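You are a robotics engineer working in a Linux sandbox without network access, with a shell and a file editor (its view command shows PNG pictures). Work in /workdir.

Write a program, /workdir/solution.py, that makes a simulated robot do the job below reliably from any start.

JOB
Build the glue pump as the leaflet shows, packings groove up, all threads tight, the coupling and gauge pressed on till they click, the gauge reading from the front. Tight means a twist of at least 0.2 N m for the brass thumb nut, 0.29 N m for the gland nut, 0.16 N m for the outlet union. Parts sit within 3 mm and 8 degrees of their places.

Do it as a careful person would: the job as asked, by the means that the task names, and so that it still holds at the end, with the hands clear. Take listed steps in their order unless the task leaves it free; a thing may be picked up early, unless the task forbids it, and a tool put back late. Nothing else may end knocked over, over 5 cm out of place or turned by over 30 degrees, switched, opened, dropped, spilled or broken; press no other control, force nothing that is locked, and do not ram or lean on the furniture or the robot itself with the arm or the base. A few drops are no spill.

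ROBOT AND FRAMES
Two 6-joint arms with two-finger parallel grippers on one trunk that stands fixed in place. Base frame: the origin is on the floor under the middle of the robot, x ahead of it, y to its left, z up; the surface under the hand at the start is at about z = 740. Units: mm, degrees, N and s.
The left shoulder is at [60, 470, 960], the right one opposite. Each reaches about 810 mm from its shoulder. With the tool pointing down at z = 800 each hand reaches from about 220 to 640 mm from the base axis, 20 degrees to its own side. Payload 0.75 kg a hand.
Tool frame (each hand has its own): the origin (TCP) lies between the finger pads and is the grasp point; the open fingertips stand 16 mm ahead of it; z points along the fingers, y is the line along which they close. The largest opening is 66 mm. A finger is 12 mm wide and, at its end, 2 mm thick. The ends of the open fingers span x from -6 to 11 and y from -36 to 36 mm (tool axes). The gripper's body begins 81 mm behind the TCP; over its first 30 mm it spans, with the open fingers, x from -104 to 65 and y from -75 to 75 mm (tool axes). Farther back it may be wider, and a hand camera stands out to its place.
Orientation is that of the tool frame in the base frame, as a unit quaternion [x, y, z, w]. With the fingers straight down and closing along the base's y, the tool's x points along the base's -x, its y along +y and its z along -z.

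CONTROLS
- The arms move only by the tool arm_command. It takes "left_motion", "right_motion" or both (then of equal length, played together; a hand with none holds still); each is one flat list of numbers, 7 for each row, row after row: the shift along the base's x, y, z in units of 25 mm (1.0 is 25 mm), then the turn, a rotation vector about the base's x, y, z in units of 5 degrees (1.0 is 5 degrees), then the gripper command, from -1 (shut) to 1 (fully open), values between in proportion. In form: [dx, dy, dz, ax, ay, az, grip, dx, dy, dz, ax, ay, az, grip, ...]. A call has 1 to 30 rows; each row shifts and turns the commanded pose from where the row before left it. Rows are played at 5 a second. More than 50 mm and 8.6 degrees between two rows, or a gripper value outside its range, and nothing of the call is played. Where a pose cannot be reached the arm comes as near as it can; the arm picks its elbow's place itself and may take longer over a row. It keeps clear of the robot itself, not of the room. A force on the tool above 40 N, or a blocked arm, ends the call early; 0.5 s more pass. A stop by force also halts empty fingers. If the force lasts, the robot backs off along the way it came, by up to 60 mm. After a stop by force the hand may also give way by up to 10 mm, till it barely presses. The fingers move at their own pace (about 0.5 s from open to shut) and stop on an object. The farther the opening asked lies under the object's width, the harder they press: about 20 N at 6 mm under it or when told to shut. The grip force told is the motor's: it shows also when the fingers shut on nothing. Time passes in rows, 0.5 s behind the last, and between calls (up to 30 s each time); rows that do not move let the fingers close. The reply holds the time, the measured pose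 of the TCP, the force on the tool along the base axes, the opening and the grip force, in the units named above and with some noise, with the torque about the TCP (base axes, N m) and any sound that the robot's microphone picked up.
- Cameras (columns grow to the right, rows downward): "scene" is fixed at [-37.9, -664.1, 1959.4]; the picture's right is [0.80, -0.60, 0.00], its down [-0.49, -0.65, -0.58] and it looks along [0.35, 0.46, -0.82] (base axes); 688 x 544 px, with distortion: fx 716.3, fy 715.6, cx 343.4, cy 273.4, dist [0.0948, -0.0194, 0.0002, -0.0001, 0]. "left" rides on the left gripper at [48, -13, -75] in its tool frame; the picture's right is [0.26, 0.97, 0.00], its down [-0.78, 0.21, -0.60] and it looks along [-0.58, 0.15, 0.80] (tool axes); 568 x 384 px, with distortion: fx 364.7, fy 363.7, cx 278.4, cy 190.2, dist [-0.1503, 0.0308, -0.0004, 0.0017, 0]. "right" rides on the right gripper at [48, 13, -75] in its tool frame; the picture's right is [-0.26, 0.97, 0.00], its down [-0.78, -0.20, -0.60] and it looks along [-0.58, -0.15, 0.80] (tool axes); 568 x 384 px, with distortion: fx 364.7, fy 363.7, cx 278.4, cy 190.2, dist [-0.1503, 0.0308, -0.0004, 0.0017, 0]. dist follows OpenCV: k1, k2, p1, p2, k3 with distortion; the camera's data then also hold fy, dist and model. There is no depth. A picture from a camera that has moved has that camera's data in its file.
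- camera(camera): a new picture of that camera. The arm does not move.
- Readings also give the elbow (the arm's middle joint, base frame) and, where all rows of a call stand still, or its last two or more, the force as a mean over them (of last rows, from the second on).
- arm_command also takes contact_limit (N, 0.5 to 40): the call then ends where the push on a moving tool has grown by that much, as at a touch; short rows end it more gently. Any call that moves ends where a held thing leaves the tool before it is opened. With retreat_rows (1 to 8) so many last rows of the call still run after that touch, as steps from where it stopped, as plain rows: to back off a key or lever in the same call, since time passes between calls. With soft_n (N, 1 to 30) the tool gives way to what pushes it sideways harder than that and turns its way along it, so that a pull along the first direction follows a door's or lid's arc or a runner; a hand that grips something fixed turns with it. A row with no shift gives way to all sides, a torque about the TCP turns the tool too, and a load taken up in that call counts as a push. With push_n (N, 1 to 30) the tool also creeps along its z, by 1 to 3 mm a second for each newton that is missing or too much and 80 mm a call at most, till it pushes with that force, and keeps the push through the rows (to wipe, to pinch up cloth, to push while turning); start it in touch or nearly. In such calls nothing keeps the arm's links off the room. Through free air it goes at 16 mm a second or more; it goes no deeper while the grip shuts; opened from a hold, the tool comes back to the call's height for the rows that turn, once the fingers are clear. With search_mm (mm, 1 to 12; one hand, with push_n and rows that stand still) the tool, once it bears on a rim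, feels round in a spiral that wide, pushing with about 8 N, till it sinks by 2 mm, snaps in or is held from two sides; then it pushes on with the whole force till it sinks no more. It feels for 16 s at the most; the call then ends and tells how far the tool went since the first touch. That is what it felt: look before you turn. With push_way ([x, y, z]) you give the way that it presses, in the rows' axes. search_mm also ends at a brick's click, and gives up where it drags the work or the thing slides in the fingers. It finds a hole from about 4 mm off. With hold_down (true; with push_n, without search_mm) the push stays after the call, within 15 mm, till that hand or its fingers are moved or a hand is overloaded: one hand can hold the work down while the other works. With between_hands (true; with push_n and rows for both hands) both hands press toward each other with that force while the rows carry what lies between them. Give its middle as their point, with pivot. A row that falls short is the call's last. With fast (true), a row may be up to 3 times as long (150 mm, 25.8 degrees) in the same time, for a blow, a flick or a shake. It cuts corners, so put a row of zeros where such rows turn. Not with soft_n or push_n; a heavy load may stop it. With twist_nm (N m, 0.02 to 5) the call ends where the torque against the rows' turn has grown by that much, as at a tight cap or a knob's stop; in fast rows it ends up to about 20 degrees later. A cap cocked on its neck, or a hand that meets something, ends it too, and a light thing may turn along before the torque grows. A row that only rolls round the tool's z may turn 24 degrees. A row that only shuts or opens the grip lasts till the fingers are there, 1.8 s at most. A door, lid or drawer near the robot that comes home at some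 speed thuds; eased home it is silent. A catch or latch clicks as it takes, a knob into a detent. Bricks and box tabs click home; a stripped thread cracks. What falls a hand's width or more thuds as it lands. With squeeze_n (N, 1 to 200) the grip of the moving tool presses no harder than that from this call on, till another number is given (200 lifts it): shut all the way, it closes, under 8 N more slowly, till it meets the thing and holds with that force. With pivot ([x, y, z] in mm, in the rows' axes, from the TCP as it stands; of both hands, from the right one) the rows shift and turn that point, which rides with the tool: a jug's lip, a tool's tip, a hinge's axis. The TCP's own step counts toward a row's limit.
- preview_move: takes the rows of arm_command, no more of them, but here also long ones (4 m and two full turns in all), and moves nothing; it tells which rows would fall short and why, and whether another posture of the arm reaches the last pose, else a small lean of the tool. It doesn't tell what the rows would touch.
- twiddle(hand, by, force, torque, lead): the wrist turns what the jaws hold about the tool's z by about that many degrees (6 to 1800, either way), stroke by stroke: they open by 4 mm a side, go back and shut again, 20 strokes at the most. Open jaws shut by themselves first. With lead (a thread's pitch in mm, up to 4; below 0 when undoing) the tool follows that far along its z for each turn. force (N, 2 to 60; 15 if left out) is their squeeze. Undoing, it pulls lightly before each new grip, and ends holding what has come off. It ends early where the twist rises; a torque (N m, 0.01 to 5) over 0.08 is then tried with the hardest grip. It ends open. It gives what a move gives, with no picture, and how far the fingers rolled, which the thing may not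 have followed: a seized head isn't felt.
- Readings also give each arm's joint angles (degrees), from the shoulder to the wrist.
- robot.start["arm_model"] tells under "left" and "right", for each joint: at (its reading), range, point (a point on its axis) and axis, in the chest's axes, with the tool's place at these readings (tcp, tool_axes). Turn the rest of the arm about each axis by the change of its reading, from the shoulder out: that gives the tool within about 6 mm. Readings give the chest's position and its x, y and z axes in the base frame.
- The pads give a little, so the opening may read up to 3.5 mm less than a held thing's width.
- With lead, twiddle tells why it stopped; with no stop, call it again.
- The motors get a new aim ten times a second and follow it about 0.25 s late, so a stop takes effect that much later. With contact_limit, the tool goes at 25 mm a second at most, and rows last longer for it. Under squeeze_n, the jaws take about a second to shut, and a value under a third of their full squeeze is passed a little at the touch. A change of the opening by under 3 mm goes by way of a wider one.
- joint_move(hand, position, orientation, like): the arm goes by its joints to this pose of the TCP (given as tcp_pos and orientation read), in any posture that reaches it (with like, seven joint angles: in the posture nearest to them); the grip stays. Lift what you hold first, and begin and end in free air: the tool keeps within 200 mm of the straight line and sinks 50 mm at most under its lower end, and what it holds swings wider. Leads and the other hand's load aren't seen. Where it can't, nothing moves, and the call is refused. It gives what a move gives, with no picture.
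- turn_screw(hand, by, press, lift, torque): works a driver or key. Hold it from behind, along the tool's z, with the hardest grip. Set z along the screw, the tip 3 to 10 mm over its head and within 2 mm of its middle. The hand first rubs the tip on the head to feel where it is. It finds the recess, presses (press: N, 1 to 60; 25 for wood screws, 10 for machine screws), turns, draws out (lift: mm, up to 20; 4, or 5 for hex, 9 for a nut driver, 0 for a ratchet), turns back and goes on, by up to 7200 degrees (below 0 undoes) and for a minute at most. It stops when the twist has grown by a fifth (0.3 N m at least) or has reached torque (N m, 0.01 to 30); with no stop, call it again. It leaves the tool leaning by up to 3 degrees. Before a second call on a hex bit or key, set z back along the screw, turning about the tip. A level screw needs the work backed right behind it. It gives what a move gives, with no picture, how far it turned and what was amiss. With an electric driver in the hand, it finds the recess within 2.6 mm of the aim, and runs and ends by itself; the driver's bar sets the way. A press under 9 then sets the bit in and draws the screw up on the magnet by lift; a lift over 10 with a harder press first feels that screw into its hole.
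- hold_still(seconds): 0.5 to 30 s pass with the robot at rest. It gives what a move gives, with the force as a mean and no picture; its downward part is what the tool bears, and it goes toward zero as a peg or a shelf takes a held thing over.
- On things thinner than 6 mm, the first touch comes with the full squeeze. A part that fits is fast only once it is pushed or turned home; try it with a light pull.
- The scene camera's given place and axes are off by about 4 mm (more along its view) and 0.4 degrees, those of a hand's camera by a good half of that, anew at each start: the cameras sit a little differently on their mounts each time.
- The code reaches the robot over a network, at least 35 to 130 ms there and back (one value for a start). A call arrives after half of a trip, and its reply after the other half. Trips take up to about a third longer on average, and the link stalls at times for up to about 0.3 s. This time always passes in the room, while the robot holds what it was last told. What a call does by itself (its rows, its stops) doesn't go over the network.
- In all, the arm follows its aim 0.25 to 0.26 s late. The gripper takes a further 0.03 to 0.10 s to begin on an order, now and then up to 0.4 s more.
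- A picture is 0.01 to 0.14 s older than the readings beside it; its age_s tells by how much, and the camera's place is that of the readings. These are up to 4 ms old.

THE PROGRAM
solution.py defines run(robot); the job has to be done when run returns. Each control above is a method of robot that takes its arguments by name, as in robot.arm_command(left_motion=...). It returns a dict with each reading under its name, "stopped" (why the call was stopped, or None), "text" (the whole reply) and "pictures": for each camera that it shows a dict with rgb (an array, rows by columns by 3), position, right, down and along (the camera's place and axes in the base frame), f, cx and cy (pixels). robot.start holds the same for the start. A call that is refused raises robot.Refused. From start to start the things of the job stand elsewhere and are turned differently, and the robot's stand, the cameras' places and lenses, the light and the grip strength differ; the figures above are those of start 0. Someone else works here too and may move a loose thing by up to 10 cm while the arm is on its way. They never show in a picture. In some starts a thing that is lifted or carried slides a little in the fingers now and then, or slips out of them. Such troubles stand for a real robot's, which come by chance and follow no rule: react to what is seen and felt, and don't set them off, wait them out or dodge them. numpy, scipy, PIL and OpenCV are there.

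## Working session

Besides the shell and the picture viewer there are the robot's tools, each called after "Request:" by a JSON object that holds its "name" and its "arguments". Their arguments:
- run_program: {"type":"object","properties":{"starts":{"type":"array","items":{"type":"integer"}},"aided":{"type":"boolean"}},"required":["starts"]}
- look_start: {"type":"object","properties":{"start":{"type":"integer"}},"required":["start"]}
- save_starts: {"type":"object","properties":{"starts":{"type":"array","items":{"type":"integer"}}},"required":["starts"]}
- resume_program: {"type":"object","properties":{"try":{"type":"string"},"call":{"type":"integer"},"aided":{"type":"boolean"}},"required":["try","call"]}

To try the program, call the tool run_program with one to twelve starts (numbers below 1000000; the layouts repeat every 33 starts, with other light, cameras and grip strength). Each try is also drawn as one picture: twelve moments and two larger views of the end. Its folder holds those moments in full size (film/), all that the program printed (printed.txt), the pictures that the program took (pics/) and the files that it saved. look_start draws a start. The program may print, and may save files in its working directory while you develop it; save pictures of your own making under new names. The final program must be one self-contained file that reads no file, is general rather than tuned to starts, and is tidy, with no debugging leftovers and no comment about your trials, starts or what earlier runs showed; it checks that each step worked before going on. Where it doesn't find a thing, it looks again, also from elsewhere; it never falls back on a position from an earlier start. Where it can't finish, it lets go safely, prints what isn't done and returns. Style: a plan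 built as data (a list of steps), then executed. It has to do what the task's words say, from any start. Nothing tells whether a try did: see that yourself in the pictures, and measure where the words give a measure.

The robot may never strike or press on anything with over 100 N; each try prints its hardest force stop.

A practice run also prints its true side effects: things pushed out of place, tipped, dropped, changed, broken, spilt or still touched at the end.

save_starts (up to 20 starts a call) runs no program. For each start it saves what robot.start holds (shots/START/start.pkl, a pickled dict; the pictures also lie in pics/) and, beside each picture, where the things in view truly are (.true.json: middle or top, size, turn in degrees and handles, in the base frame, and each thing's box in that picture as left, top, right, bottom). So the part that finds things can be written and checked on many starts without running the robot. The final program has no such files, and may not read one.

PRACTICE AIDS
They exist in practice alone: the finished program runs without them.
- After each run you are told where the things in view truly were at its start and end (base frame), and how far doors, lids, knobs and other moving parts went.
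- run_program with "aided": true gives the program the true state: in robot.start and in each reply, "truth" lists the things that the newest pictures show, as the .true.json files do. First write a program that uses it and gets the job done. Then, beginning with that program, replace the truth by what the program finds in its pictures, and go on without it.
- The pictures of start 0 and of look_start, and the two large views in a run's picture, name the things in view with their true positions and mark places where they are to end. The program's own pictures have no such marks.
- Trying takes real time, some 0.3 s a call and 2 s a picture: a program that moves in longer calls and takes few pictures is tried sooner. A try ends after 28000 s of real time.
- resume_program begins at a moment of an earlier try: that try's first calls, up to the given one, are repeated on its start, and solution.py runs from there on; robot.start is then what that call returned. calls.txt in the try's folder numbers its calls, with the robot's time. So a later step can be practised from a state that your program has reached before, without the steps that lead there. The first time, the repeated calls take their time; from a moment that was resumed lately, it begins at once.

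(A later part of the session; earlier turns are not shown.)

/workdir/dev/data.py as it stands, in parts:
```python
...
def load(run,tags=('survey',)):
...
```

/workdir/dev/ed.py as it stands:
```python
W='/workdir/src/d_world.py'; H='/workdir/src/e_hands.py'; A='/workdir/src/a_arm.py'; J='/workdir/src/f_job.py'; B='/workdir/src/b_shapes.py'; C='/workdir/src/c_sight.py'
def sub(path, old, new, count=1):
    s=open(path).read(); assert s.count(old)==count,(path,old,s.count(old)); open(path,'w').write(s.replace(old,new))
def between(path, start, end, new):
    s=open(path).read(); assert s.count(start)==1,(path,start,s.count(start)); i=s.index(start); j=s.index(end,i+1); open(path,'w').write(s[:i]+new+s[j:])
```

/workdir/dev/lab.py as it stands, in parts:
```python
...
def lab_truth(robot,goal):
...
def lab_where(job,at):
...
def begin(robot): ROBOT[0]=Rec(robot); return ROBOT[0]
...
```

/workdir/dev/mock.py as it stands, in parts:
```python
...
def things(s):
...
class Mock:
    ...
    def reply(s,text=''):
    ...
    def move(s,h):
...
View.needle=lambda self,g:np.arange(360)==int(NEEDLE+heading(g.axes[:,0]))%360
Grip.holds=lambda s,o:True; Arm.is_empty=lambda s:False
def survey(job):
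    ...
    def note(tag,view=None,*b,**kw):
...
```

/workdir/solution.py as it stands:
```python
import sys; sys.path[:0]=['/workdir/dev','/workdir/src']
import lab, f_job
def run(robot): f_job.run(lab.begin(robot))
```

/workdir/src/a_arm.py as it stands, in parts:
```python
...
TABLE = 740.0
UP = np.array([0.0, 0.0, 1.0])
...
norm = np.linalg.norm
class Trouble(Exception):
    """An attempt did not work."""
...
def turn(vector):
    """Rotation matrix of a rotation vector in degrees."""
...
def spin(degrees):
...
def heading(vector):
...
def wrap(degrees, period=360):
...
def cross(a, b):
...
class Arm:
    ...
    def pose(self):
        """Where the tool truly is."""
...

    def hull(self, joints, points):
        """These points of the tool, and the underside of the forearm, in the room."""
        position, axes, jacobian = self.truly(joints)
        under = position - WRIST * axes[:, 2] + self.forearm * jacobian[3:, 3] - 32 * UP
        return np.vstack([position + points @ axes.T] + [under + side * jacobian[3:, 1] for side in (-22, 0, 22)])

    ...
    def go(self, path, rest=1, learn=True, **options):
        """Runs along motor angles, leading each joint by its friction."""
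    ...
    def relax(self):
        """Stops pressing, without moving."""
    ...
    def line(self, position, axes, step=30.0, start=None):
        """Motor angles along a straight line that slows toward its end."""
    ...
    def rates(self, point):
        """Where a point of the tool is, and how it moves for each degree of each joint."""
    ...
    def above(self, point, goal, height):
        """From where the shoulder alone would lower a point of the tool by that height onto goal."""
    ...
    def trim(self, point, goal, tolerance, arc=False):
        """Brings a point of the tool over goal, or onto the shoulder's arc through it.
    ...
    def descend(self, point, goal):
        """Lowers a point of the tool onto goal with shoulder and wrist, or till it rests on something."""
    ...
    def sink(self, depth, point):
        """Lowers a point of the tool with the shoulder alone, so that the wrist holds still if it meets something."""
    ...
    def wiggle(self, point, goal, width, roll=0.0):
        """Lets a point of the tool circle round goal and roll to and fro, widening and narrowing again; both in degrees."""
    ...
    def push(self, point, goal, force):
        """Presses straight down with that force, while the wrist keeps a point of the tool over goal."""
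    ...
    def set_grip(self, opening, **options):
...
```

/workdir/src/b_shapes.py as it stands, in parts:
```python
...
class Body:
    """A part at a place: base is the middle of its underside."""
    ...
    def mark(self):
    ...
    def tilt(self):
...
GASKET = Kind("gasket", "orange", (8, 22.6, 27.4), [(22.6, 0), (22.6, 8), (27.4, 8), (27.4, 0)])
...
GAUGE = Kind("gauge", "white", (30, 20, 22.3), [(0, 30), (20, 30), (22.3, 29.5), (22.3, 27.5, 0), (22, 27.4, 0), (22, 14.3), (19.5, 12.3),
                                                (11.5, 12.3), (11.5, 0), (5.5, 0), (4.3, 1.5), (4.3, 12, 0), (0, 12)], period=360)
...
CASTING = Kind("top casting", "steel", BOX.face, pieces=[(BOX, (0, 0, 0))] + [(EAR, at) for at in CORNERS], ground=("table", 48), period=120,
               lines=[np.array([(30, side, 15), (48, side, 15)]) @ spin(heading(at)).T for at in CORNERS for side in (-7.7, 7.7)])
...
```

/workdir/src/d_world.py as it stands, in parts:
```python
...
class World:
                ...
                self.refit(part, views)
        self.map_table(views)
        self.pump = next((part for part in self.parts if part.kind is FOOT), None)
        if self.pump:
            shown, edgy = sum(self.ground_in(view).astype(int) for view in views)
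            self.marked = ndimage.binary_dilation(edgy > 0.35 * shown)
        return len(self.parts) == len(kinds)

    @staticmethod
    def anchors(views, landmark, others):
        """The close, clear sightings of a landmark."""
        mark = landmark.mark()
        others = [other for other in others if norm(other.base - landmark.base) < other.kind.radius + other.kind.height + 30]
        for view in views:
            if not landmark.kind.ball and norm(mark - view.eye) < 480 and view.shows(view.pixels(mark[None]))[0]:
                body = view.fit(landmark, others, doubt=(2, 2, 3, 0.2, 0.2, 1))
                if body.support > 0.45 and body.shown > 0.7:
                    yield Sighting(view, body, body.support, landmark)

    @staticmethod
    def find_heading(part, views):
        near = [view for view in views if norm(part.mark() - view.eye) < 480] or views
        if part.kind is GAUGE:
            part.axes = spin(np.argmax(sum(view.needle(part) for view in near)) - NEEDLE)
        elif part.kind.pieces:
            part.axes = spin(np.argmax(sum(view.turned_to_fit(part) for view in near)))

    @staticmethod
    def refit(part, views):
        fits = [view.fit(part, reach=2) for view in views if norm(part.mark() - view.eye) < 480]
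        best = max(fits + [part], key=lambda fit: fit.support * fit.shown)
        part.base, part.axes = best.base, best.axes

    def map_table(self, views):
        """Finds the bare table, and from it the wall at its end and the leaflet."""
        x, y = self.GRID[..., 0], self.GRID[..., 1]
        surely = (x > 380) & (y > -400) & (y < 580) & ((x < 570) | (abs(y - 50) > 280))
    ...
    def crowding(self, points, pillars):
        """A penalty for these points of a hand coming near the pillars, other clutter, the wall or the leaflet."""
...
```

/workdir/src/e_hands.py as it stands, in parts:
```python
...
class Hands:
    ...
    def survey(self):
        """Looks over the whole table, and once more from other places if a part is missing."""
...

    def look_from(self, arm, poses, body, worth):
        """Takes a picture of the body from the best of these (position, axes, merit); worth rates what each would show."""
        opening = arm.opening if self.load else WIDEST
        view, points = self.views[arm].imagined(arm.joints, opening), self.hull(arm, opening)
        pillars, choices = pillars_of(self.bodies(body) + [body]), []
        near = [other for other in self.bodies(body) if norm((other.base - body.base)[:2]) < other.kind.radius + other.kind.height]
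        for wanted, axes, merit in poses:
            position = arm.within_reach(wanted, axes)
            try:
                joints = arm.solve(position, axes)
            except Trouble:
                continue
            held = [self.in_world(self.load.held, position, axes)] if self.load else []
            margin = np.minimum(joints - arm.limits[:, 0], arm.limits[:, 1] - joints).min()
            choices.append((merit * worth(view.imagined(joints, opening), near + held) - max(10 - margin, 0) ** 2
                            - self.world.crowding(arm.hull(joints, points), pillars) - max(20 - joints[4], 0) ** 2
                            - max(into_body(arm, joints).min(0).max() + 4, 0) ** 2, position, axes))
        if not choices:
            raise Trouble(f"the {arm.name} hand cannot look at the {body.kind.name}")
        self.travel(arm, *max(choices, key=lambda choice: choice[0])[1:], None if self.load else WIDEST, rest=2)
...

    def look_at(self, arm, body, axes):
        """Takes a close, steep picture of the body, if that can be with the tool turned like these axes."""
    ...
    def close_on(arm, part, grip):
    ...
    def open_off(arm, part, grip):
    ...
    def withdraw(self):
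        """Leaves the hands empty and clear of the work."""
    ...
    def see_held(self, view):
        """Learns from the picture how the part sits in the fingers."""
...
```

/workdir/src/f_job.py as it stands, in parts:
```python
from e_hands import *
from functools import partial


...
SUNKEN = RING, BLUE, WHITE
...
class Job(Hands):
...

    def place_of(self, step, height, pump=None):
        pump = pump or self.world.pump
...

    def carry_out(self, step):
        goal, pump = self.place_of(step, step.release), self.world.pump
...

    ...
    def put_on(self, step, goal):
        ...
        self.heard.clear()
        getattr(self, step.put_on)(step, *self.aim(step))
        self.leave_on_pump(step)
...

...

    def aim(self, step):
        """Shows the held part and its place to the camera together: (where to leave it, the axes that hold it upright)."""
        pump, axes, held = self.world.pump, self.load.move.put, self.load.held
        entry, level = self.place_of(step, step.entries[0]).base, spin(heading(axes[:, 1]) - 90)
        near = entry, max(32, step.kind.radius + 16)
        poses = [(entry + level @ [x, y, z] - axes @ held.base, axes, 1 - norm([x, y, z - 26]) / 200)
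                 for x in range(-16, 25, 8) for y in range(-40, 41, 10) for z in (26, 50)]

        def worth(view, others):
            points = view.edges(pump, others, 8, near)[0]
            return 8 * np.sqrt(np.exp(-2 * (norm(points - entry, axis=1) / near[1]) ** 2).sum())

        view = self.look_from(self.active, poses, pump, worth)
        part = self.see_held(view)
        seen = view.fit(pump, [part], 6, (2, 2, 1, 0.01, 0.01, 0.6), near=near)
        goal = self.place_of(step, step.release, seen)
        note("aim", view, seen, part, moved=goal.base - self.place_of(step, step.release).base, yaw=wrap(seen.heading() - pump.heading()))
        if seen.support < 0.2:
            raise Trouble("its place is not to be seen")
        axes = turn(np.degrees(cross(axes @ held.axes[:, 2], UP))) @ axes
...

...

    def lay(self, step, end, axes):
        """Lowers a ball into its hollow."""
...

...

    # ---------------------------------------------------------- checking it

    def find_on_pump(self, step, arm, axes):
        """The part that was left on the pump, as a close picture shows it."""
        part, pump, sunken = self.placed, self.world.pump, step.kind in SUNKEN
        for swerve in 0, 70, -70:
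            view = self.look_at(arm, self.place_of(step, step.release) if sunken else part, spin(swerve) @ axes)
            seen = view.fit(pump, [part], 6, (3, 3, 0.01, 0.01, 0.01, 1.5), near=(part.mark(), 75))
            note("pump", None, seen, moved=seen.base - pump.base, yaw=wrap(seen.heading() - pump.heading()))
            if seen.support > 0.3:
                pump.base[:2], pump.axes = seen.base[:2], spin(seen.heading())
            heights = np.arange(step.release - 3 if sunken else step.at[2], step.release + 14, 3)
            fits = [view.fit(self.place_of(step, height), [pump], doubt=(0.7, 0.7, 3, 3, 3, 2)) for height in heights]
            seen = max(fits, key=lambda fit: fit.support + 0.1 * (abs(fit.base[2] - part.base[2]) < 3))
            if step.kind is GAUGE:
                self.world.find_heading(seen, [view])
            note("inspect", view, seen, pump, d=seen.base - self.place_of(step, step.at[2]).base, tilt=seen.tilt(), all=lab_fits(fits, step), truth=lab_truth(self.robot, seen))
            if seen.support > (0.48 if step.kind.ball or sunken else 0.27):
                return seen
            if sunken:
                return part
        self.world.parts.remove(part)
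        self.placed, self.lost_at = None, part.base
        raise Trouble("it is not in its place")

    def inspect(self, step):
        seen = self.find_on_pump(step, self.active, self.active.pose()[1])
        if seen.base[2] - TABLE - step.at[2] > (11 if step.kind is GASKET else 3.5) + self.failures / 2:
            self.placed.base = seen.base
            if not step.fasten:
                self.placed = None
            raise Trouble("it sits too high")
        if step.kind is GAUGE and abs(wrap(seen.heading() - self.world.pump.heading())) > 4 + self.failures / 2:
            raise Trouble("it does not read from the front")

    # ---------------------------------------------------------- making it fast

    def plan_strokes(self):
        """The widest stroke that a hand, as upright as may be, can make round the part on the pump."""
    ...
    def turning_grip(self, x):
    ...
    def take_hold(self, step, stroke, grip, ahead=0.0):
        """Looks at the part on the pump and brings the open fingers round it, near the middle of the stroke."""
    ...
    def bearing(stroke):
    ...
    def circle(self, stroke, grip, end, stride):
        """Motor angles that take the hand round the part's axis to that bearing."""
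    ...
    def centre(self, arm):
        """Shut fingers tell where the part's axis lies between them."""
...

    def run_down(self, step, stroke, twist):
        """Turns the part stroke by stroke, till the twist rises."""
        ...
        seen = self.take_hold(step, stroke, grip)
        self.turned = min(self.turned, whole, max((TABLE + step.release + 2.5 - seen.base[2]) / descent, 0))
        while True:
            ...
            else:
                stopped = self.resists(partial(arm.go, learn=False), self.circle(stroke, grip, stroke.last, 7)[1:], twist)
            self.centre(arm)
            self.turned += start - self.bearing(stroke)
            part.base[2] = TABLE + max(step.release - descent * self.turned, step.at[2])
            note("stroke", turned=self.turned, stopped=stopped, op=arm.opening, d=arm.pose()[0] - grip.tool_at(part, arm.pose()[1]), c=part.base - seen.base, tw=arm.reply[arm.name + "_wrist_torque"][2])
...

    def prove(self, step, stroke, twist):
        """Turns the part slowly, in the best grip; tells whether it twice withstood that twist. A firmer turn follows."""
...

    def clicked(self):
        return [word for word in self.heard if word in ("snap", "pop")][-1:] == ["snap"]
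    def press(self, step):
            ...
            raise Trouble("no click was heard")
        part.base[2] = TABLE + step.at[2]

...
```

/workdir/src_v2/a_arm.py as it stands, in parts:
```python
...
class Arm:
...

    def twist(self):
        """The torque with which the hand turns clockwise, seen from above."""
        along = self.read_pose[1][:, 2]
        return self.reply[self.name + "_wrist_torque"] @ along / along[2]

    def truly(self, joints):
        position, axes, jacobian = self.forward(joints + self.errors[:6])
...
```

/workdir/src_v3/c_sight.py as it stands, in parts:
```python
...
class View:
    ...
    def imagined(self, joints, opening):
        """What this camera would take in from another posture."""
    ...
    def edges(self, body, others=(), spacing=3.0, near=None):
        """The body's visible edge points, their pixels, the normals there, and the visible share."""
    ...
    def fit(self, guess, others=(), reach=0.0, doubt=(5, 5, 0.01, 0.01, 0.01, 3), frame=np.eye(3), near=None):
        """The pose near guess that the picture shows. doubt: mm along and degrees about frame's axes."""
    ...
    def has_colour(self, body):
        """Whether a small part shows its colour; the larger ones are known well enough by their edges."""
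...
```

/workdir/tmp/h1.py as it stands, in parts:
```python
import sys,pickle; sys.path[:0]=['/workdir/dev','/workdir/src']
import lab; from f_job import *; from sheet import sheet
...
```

```bash
cd /workdir; grep -h "prove" runs/033_start3/notes.txt | head -8; python3 - <<'EOF'
import sys; sys.path[:0]=['/workdir/dev']
from ed import *
sub(H,'''    def look_from(self, arm, poses, body, worth):
        """Takes a picture of the body from the best of these (position, axes, merit); worth rates what each would show."""
''','''    def look_from(self, arm, poses, body, worth, onward=None):
        """Takes a picture of the body from the best of these (position, axes, merit) that has a clear way onward.

        worth rates what each would show.
        """
''')
sub(H,'''            choices.append((merit * worth(view.imagined(joints, opening), near + held) - max(10 - margin, 0) ** 2
                            - self.world.crowding(arm.hull(joints, points), pillars) - max(20 - joints[4], 0) ** 2
''','''            hull, shifts = arm.hull(joints, points), [0] if onward is None else np.outer([0, 0.35, 0.7], onward - position)
            choices.append((merit * worth(view.imagined(joints, opening), near + held) - max(10 - margin, 0) ** 2
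                            - max(self.world.crowding(hull + shift, pillars) for shift in shifts) - max(20 - joints[4], 0) ** 2
''')
between(J,'    def place_of(','    def carry_out(','''    def place_of(self, step, height):
        return Body(step.kind, self.world.pump.point(*step.at[:2], height), self.world.pump.axes)

    def level(self, point):
        """How far a point lies above the underside of the pump's foot, as that was last seen."""
        return point[2] - self.world.pump.base[2]

    def height(self):
        """The level of the held part's underside."""
        return self.level(self.active.rates(self.load.held.base)[0])

    def see_pump(self, view, part, near):
        """Learns from the picture where the pump stands, going most by what is near a point; tells how well it was seen."""
        pump = self.world.pump
        whole = view.fit(Body(pump.kind, [*pump.base[:2], TABLE], pump.axes), [part], 7, (3, 3, 2.5, 0.01, 0.01, 1.5))
        seen = view.fit(whole, [part], 0, (1, 1, 0.3, 0.01, 0.01, 0.3), near=near)
        note("pump", view, seen, part, whole=whole.support, local=seen.base - whole.base, moved=seen.base - pump.base, yaw=wrap(seen.heading() - pump.heading()))
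        if max(whole.support, seen.support) > 0.28 - 0.01 * self.failures:
            pump.base, pump.axes = seen.base, spin(seen.heading())
            return True
        return False

''')
between(J,'    def aim(','    def lay(','''    def aim(self, step):
        """Shows the held part and its place to the camera together; tells the axes that hold it upright."""
        pump, axes, held = self.world.pump, self.load.move.put, self.load.held
        entry, level = self.place_of(step, step.entries[0]).base, spin(heading(axes[:, 1]) - 90)
        near, position = (entry, max(32, step.kind.radius + 16)), entry - axes @ held.base
        poses = [(position + level @ [x, y, z], axes, 1 - norm([x, y, z - 26]) / 200)
                 for x in (-50, -32, -16, -4, 8, 22) for y in range(-40, 41, 10) for z in (15, 26, 50)]

        def worth(view, others):
            points = view.edges(pump, others, 8, near)[0]
            return 8 * np.sqrt(np.exp(-2 * (norm(points - entry, axis=1) / near[1]) ** 2).sum())

        view = self.look_from(self.active, poses, pump, worth, position + 12 * UP)
        if not self.see_pump(view, self.see_held(view), near):
            raise Trouble("its place is not to be seen")
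        axes = turn(np.degrees(cross(axes @ held.axes[:, 2], UP))) @ axes
        return spin(wrap(pump.heading() - heading(axes @ held.axes[:, 0]), step.kind.period)) @ axes if step.kind.period else axes

''')
sub(J,'(step, *self.aim(step))','(step, self.aim(step))')
between(J,'    def lay(','    # ---------------------------------------------------------- checking it','''    def lay(self, step, axes):
        """Lowers a ball into its hollow."""
        arm, point, end = self.active, self.load.held.base, self.place_of(step, step.release).base
        arm.go(arm.line(end + 12 * UP - axes @ point, axes, 15))
        arm.trim(point, end, 0.6)
        arm.descend(point, end)
        note("laid", **lab_where(self, end))
        if self.height() > step.release + 5:
            raise Trouble("it did not come down into its hollow")

    def sink_onto(self, entry, axes, hover=4):
        """Lines the held part up just over entry, and lets it sink a little past that."""
        arm, point, level = self.active, self.load.held.base, self.level(entry)
        if self.height() > level + 14 or norm((arm.rates(point)[0] - entry)[:2]) > 5:
            arm.go(arm.line(entry + (hover + 7) * UP - axes @ point, axes, 15))
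        if self.height() > level + 1:
            arm.descend(point, arm.above(point, entry, hover))
            arm.trim(point, entry, 0.4, arc=True)
        note("hover", **lab_where(self, entry))
        arm.sink(max(self.height() - level + 6, 1), point)
        note("sunk", **lab_where(self, entry))

    def jiggle(self, goal, level, widths):
        """Presses the held part lightly down and lets it circle round goal, till it has sunk to that level."""
        arm, point, kind = self.active, self.load.held.base, self.load.held.kind
        for width in widths:
            if self.height() > level:
                arm.push(point, goal, 2 if kind in SUNKEN else 3)
                arm.wiggle(point, goal, width, 3.0 * (kind is CASTING))
                note("wiggled", **lab_where(self, goal))
        return self.height() <= level

    def slide(self, step, axes):
        """Slides the held part on, down to where the fingers leave it."""
        arm, point, end = self.active, self.load.held.base, self.place_of(step, step.release).base
        for level in step.entries:
            entry = self.place_of(step, level).base
            self.sink_onto(entry, axes)
            if not self.jiggle(entry, max(level - 3.5, step.at[2] + 3.2), (1.1, 1.6, 1.6)):
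                raise Trouble("it did not go on")
        if self.height() > step.release + 2:
            arm.go(arm.line(end - axes @ point, axes, 5), learn=False)
            note("down", **lab_where(self, end))
        if step.fasten and self.height() > step.release + 3:
            self.settle(end)
        if step.put_on == "slide" and self.height() > step.release + (12 if step.kind in SUNKEN else 5 + self.failures):
            raise Trouble("it stuck on its way down")

    def settle(self, end):
        """Pushes the held part lightly down, and jiggles it if it is still high; tells how high it then was."""
        self.active.push(self.load.held.base, end, 4)
        note("push", **lab_where(self, end))
        self.jiggle(end, self.level(end) + 2, [1.1])
        height = self.height()
        self.active.relax()
        return height

    def seat(self, step, axes):
        """Slides the held part on till it stands firmly."""
        self.slide(step, axes)
        if self.settle(self.place_of(step, step.release).base) > step.release + 3 + 1.5 * self.failures:
            raise Trouble("it did not go right down")

    def hook(self, step, axes):
        """Hooks the far side of a ring over a rim, and then draws the held side over it."""
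        rim, out = self.place_of(step, step.entries[0]).base, axes[:, 1]
        self.sink_onto(rim + 2 * out, turn(cross(UP, out) * 7) @ axes, 6)
        self.jiggle(rim - 1.5 * out, self.level(rim) - 8, [0.9])
        self.jiggle(rim - 1.5 * out, self.level(rim) - 4, [1.3, 1.3])
        if self.height() > self.level(rim) - 2 + self.failures:
            raise Trouble("it did not go over the rim")
        self.active.relax()

''')
between(J,'    def find_on_pump(','    # ---------------------------------------------------------- making it fast','''    def find_on_pump(self, step, arm, axes):
        """The part that was left on the pump, as a close picture shows it."""
        part, pump, sunken = self.placed, self.world.pump, step.kind in SUNKEN
        level = self.level(part.base)
        for swerve in 0, 70, -70:
            view = self.look_at(arm, self.place_of(step, step.release) if sunken else part, spin(swerve) @ axes)
            self.see_pump(view, part, (part.mark(), 75))
            part.base = self.place_of(step, level).base
            levels = np.arange(step.release - 3 if sunken else step.at[2], step.release + 14, 3)
            fits = [view.fit(self.place_of(step, height), [pump], doubt=(0.7, 0.7, 3, 3, 3, 2)) for height in levels]
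            seen = max(fits, key=lambda fit: fit.support + 0.1 * (abs(fit.base[2] - part.base[2]) < 3))
            if step.kind is GAUGE:
                self.world.find_heading(seen, [view])
            note("inspect", view, seen, pump, d=seen.base - self.place_of(step, step.at[2]).base, tilt=seen.tilt(), all=lab_fits(fits, step), truth=lab_truth(self.robot, seen))
            if sunken:
                return seen if seen.support > 0.62 and view.has_colour(seen) else self.place_of(step, step.at[2])
            if seen.support > (0.48 if step.kind.ball else 0.34 - 0.01 * self.failures):
                return seen
        self.world.parts.remove(part)
        self.placed, self.lost_at = None, part.base
        raise Trouble("it is not in its place")

    def inspect(self, step):
        seen = self.find_on_pump(step, self.active, self.active.pose()[1])
        if self.level(seen.base) - step.at[2] > (11 if step.kind is GASKET else 3.5) + self.failures / 2:
            self.placed.base = seen.base
            if not step.fasten:
                self.placed = None
            raise Trouble("it sits too high")
        if step.kind is GAUGE and abs(wrap(seen.heading() - self.world.pump.heading())) > 4 + self.failures / 2:
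            raise Trouble("it does not read from the front")

''')
between(J,'    @staticmethod\n    def resists(','    def run_down(','''    @staticmethod
    def resists(arm, path, twist):
        """Runs along the path; tells whether that twist ended the move."""
        try:
            arm.go(path, learn=False, twist_nm=twist)
        except Stopped as stop:
            if "torque" not in str(stop):
                raise
            return True
        return False

    def tighten(self, step):
        """Screws the part down, and on till it withstands more than the twist that is asked for."""
        stroke, tight = self.plan_strokes(), step.thread[1]
        for misses in range(4):
            self.run_down(step, stroke, max(0.6 * tight, 0.1) + 0.025 * misses)
            if self.prove(step, stroke) > tight * (1.12 - 0.04 * min(misses + self.failures, 3)):
                return
        raise Trouble("it did not come tight")

''')
sub(J,'self.resists(partial(arm.go, learn=False), self.circle','self.resists(arm, self.circle')
sub(J,'from functools import partial\n','')
sub(J,'max((TABLE + step.release + 2.5 - seen.base[2]) / descent, 0)','max((step.release + 2.5 - self.level(seen.base)) / descent, 0)')
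sub(J,'part.base[2] = TABLE + max(step.release - descent * self.turned, step.at[2])','part.base[2] = self.place_of(step, max(step.release - descent * self.turned, step.at[2])).base[2]')
sub(J,'part.base[2] = TABLE + step.at[2]','part.base = self.place_of(step, step.at[2]).base')
between(J,'    def prove(','    def clicked(','''    def prove(self, step, stroke):
        """Turns the part on in short steps, in the best grip, for as long as the twist grows; tells how much it withstood."""
        arm, part, grip, enough = stroke.arm, self.placed, self.turning_grip(4), 1.5 * step.thread[1]
        self.take_hold(step, stroke, grip, 15)
        start, twists = self.bearing(stroke), [0.05]
        while True:
            self.close_on(arm, part, grip)
            self.centre(arm)
            before = max(twists)
            for joints in self.circle(stroke, grip, start - 30, 4)[1:]:
                arm.go([joints], learn=False)
                twists.append(arm.twist())
                if twists[-1] > enough:
                    break
            note("prove", rolled=start - self.bearing(stroke), op=arm.opening, fr=arm.friction[5], tw=np.round(twists[-8:], 2).tolist())
            arm.relax()
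            if not before + 0.015 < max(twists) <= enough:
                self.open_off(arm, part, grip)
                return max(twists)
            arm.set_grip(grip.open)
            arm.go(self.circle(stroke, grip, start, 8)[1:], learn=False)

''')
sub(A,'''    def hull(self, joints, points):''','''    def twist(self):
        """The twist about the upright with which something withstands a clockwise turn, less the last joint's friction."""
        along = self.pose()[1][:, 2]
        return (self.reply[self.name + "_wrist_torque"] @ along + self.friction[5] * self.STIFFNESS[5] / 1000) / along[2]

    def hull(self, joints, points):''')
sub(A,'''        """The twist about the upright with which something withstands a clockwise turn, less the last joint's friction."""''','''        """The twist about the upright that withstands a clockwise turn, less the last joint's friction."""''')
sub(J,'''        if step.kind is GAUGE:
                self.world.find_heading''','''        if step.kind is GAUGE:
                self.world.find_heading''')
EOF
grep -n "TABLE" src/f_job.py; grep -n "pump" src/d_world.py
```

```text
400 prove  stopped=True limit=0.24 rolled=7.20 op=25.60 tw=-0.06
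429 prove  stopped=True limit=0.22 rolled=2.29 op=25.60 tw=-0.27
465 prove  stopped=True limit=0.20 rolled=1.66 op=25.60 tw=-0.28
501 prove  stopped=False limit=0.20 rolled=23.63 op=25.90 tw=0.29
539 prove  stopped=True limit=0.20 rolled=2.85 op=25.60 tw=-0.17
564 prove  stopped=True limit=0.20 rolled=3.06 op=25.60 tw=-0.05
596 prove  stopped=True limit=0.20 rolled=3.64 op=25.60 tw=0.00
626 prove  stopped=True limit=0.20 rolled=8.50 op=25.60 tw=-0.21
56:        whole = view.fit(Body(pump.kind, [*pump.base[:2], TABLE], pump.axes), [part], 7, (3, 3, 2.5, 0.01, 0.01, 1.5))
115:        self.arms, self.parts, self.pump = arms, [], None
142:        self.pump = next((part for part in self.parts if part.kind is FOOT), None)
143:        if self.pump:
213:        """The spots of the table, or of the pump's foot, under these points."""
214:        on_plate = (abs((points - self.pump.base) @ self.pump.axes[:, :2] - [0, 11]) < [115, 53]).all(-1)
222:                if part is not self.pump or top > TABLE + PLATE + 1:
```

```bash
cd /workdir; sed -i 's/^Grip.holds=/Arm.twist=lambda s:1.; Grip.holds=/' dev/mock.py; cd tmp/m; (OMP_NUM_THREADS=1 python3 /workdir/dev/mock.py 2 5 27 > a.txt 2>&1 &  OMP_NUM_THREADS=1 timeout 570 python3 /workdir/dev/mock.py 10 18 14 > b.txt 2>&1; wait); cat a.txt b.txt
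```

```text
2 t=1458 calls=780 pics=78 cpu=91 | seat l-12:11 | ball l-12:15 | cage l-12:14 | cyli l0:0 | gask l0:0 | pist l0:0 | cast l15:14 | nut r0:0R l15:10 Sl8/160:34 | nut r43:101R l0:0 Sl0/180:19 | nut r22:15R l0:0 Sl0/180:18 | ring r36:79R l0:0 | pack l22:23 | pack r15:13R l0:0 | pack r0:0R l15:11 | nut r0:2R l15:10 Sl0/180:19 | coup l0:1 Sl0/180:19 | ball l0:2 | unio r22:25 Sl0/60:59 | gaug l0:3 Sl15/70:72
5 t=1702 calls=944 pics=81 cpu=112 | seat l57:612 FAIL no hand can move the valve seat to its place | ball l43:472 | cage l29:166{hit:1} | cyli l36:81 | gask l36:74 | pist l36:82 | cast l36:110 | nut r43:131R l43:266 Sl0/180:1017 !the left hand does not reach [611.0  17.0 896.0] Sl0/180:1020 !the left hand does not reach [608.0  15.0 896.0] Sl0/180:1024 !the left hand does not reach [613.0  16.0 896.0] Sl0/180:1028 !the left hand does not reach [609.0  14.0 896.0] Sl0/180:1031 !the left hand does not reach [613.0  13.0 896.0] Sl0/180:1030 !the left hand does not reach [611.0  17.0 896.0] Sl0/170:1030 !the left hand does not reach [610.0  17.0 896.0] Sl0/180:1031 !the left hand does not reach [608.0  14.0 896.0] Sl0/180:1031 !the left hand does not reach [613.0  14.0 896.0] FAIL 9 attempts at the thumb nut failed | nut l57:102R l22:28 Sl29/80:71 | nut r29:38 Sr36/70:85 | ring l36:81 | pack r15:4R l36:81 | pack r36:104 | pack r8:1R l36:82 | nut r0:2R l36:83 Sl43/50:121 | coup r-12:4R l36:82 Sl43/60:123 | ball r29:43 | unio l0:1R r29:48 Sr36/40:143 | gaug l29:37 Sl29/40:138
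27 t=1334 calls=723 pics=76 cpu=86 | seat l-12:9 | ball l-12:10 | cage l-12:86 | cyli l22:19 | gask l0:1 | pist l0:0 | cast l0:0 | nut l0:2 Sl0/180:19 | nut l15:17 Sl0/180:18 | nut r22:22 Sl0/180:27 | ring r29:60 | pack r0:2R l8:5 | pack r0:1R l8:5 | pack r0:1R l8:5 | nut r29:62 Sl0/180:26 | coup l0:1 Sl0/180:18 | ball l-12:17R r15:13 | unio r-12:12 Sr29/70:75 | gaug r0:0R l8:68 Sl-12/90:41
10 t=1574 calls=895 pics=70 cpu=101 | seat l0:41R r-12:111 | ball l0:0R r15:107 | cage l0:0R r22:44 | cyli r22:26 | gask l0:0R r22:22 | pist l0:1R r29:32 | cast l36:94 | nut r15:3R l29:37 Sl36/70:84 | nut r-12:10 Sr15/110:40 | nut r29:38 Sr29/50:112 | ring r29:35 | pack r29:36 | pack r29:36 | pack r29:36 | nut l0:0R r29:35 Sr29/90:74 | coup r29:37 Sr29/70:78 | ball l0:1000 FAIL no hand can move the small ball to its place | unio l-12:1005 FAIL no hand can move the outlet union to its place | gaug r-12:17 Sr0/70:77
18 t=1460 calls=832 pics=81 cpu=87 | seat l43:40R l-12:11 | ball l0:8 | cage l-12:8 | cyli l8:3 | gask l8:2 | pist l8:5 | cast l8:6 | nut l0:1 Sl0/180:18 | nut r15:3R l15:13 Sl15/70:63{hit:1} | nut r22:11R l0:1 Sl0/180:19 | ring r8:1R l8:3 | pack r0:3R l8:3 | pack r0:3R l8:3 | pack r8:1R l8:3 | nut r0:2R l8:3 Sl0/180:23 | coup r0:2R l8:3 Sl0/180:27 | ball l0:0 | unio r0:1R l8:2 Sl22/120:58 | gaug r-12:26 Sr22/80:58
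14 t=1599 calls=867 pics=79 cpu=106 | seat l0:0R l57:597 FAIL no hand can move the valve seat to its place | ball l-12:4R r36:218{hit:1} | cage l29:164{hit:1} | cyli l36:78 | gask l36:74 | pist l36:81 | cast l36:60R l36:87 | nut l43:235 Sl0/180:1017 !the left hand does not reach [599.0   8.0 896.0] Sl0/180:1020 !the left hand does not reach [596.0   5.0 896.0] Sl0/180:1024 !the left hand does not reach [601.0   3.0 896.0] Sl0/180:1027 !the left hand does not reach [600.0   7.0 896.0] Sl0/180:1031 !the left hand does not reach [596.0   5.0 896.0] Sl0/180:1031 !the left hand does not reach [599.0   8.0 896.0] Sl0/180:1029 !the left hand does not reach [601.0   7.0 896.0] Sl0/180:1032 !the left hand does not reach [597.0   3.0 896.0] Sl8/180:1031 !the left hand does not reach [598.0   6.0 897.0] FAIL 9 attempts at the thumb nut failed | nut l57:89R l22:24 Sl29/90:71 | nut r22:29 Sr29/80:73 | ring r36:78 | pack r36:78 | pack r36:79 | pack r36:79 | nut l36:81 Sl43/50:119 | coup l36:80 Sl43/50:121 | ball r29:38 | unio r29:44 Sr36/50:138 | gaug l-12:6R l22:32 Sl29/40:124
```

```bash
cd /workdir/tmp/m; cat > f1.py <<'EOF'
import sys; sys.path[:0]=['/workdir/dev']
from mock import *
for n in range(33):
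    t=[t for t in things(n) if t['name']=='pump foot'][0]; ax=spin(t['yaw']); b=np.r_[t['centre'][:2],TABLE]-ax@[0,13.3,0]; F=Body(FOOT,b,ax)
    d=lambda p:round(min(norm(p[:2]-[60,470]),norm(p[:2]-[60,-470])))
    print(n,b[:2].round(),round(t['yaw']),'pocket',d(b),'studs',[d(F.point(*c)) for c in CORNERS],'boss',F.point(*BOSS_AT)[:2].round(),d(F.point(*BOSS_AT)),'nip',d(F.point(*NIPPLE_AT)), t.get('size'))
EOF
python3 f1.py
```

```text
0 [433.0  -0.0] 23 pocket 600 studs [545, 542, 632] boss [519.0  47.0] 624 nip 523 [244.0, 122.0, 121.0]
1 [432.0  97.0] -94 pocket 527 studs [572, 472, 541] boss [435.0  -2.0] 600 nip 477 [244.0, 122.0, 121.0]
2 [420.0 141.0] -126 pocket 488 studs [546, 456, 468] boss [371.0  56.0] 518 nip 497 [244.0, 122.0, 121.0]
3 [431.0  55.0] -73 pocket 557 studs [583, 499, 590] boss [469.0 -36.0] 597 nip 476 [244.0, 122.0, 121.0]
4 [421.0 169.0] -91 pocket 470 studs [516, 416, 482] boss [429.0  71.0] 543 nip 425 [244.0, 122.0, 121.0]
5 [551.0  11.0] -87 pocket 672 studs [713, 616, 633] boss [566.0 -86.0] 635 nip 614 [244.0, 122.0, 121.0]
6 [456.0  79.0] 158 pocket 556 studs [581, 593, 499] boss [361.0 107.0] 472 nip 650 [244.0, 122.0, 121.0]
7 [401.0  87.0] -95 pocket 513 studs [556, 457, 529] boss [402.0 -11.0] 572 nip 460 [244.0, 122.0, 121.0]
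8 [469.0 189.0] 154 pocket 496 studs [508, 543, 443] boss [376.0 223.0] 401 nip 593 [244.0, 122.0, 121.0]
9 [429.0 139.0] 176 pocket 495 studs [533, 520, 438] boss [330.0 136.0] 430 nip 580 [244.0, 122.0, 121.0]
10 [504.0 -43.0] -1 pocket 616 studs [637, 560, 633] boss [602.0 -35.0] 695 nip 559 [244.0, 122.0, 121.0]
11 [471.0  87.0] -75 pocket 562 studs [595, 504, 592] boss [506.0  -6.0] 644 nip 489 [244.0, 122.0, 121.0]
12 [406.0 135.0] -91 pocket 481 studs [525, 426, 498] boss [414.0  37.0] 559 nip 430 [244.0, 122.0, 121.0]
13 [407.0 116.0] -102 pocket 496 studs [545, 445, 503] boss [396.0  18.0] 564 nip 459 [244.0, 122.0, 121.0]
14 [539.0  -0.0] -85 pocket 671 studs [710, 614, 617] boss [557.0 -97.0] 622 nip 608 [244.0, 122.0, 121.0]
15 [432.0  51.0] -99 pocket 560 studs [606, 506, 573] boss [426.0 -47.0] 559 nip 513 [244.0, 122.0, 121.0]
16 [501.0 -41.0] 88 pocket 615 studs [576, 602, 661] boss [495.0  57.0] 600 nip 542 [244.0, 122.0, 121.0]
17 [459.0 129.0] -90 pocket 525 studs [570, 470, 538] boss [469.0  31.0] 600 nip 476 [244.0, 122.0, 121.0]
18 [435.0  96.0] 90 pocket 530 studs [490, 586, 518] boss [425.0 194.0] 458 nip 595 [244.0, 122.0, 121.0]
19 [384.0 100.0] -91 pocket 491 studs [532, 435, 512] boss [392.0   2.0] 574 nip 433 [244.0, 122.0, 121.0]
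20 [439.0  83.0] -158 pocket 541 studs [595, 537, 497] boss [352.0  37.0] 522 nip 594 [244.0, 122.0, 121.0]
21 [440.0 133.0] -178 pocket 507 studs [549, 527, 451] boss [342.0 120.0] 450 nip 587 [244.0, 122.0, 121.0]
22 [422.0 110.0] -97 pocket 511 studs [558, 457, 522] boss [420.0  11.0] 583 nip 467 [244.0, 122.0, 121.0]
23 [359.0  22.0] -86 pocket 538 studs [569, 480, 518] boss [376.0 -75.0] 506 nip 463 [244.0, 122.0, 121.0]
24 [499.0 100.0] -87 pocket 574 studs [617, 518, 590] boss [514.0   3.0] 651 nip 521 [244.0, 122.0, 121.0]
25 [466.0 163.0] 68 pocket 509 studs [454, 552, 527] boss [494.0 258.0] 483 nip 533 [244.0, 122.0, 121.0]
26 [461.0 106.0] -74 pocket 542 studs [574, 484, 571] boss [498.0  15.0] 632 nip 469 [244.0, 122.0, 121.0]
27 [360.0 111.0] -91 pocket 467 studs [507, 411, 490] boss [368.0  13.0] 551 nip 407 [244.0, 122.0, 121.0]
28 [455.0  15.0] -86 pocket 602 studs [639, 545, 569] boss [472.0 -82.0] 566 nip 535 [244.0, 122.0, 121.0]
29 [419.0  64.0] 20 pocket 542 studs [488, 554, 588] boss [507.0 106.0] 576 nip 505 [244.0, 122.0, 121.0]
30 [452.0  62.0] 18 pocket 566 studs [514, 573, 615] boss [542.0 102.0] 607 nip 521 [244.0, 122.0, 121.0]
31 [469.0  14.0] -90 pocket 612 studs [652, 556, 576] boss [479.0 -84.0] 569 nip 552 [244.0, 122.0, 121.0]
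32 [431.0 151.0] -100 pocket 489 studs [540, 439, 493] boss [424.0  53.0] 553 nip 457 [244.0, 122.0, 121.0]
```

View /workdir/shots/10/pics/000_scene.png

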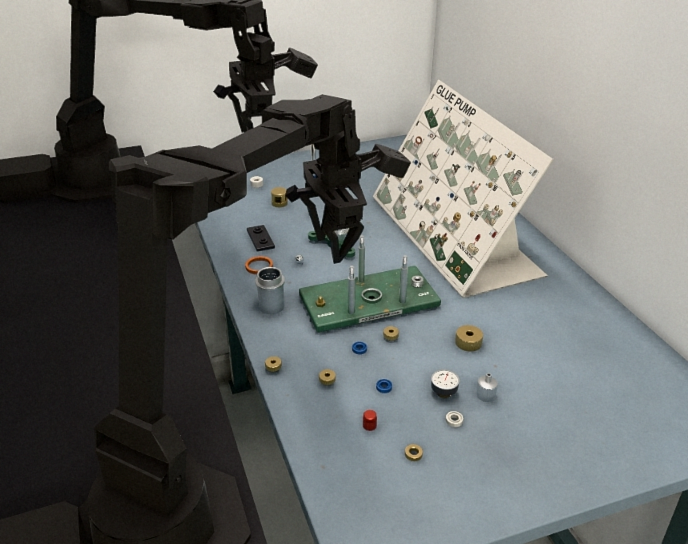

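```bash
cd /workdir; cat >> dev/lab.py <<'EOF'
def run_all(robot,plan=None):
    import f_job,traceback
    job=f_job.Job(begin(robot)); left=list(plan or f_job.PLAN); job.survey()
    while left:
        try: job.carry_out(left[0]); del left[0]; note("DONE",state=job)
        except Exception as e:
            print('IMPASSE',left[0].kind.name,repr(e)); note('IMPASSE',why=e)
            if not isinstance(e,(f_job.Trouble,f_job.Impasse)): traceback.print_exc(file=sys.stdout)
            left=left[max(1,len(left)-3):]; job.withdraw(); job.placed=job.lost_at=None
    job.withdraw(); print('end')
EOF
cat > dev/stub.py <<'EOF'
import sys; sys.path[:0]=['/workdir/dev','/workdir/src']
import lab
def run(robot): lab.run_all(robot)
EOF
cp dev/stub.py solution.py; python3 -c "
import sys; sys.path[:0]=['/workdir']
import solution, f_job"; python3 -m pyflakes src/*.py 2>/dev/null | grep -v "import \*\|may be undefined"
```

```text
(no output)
```

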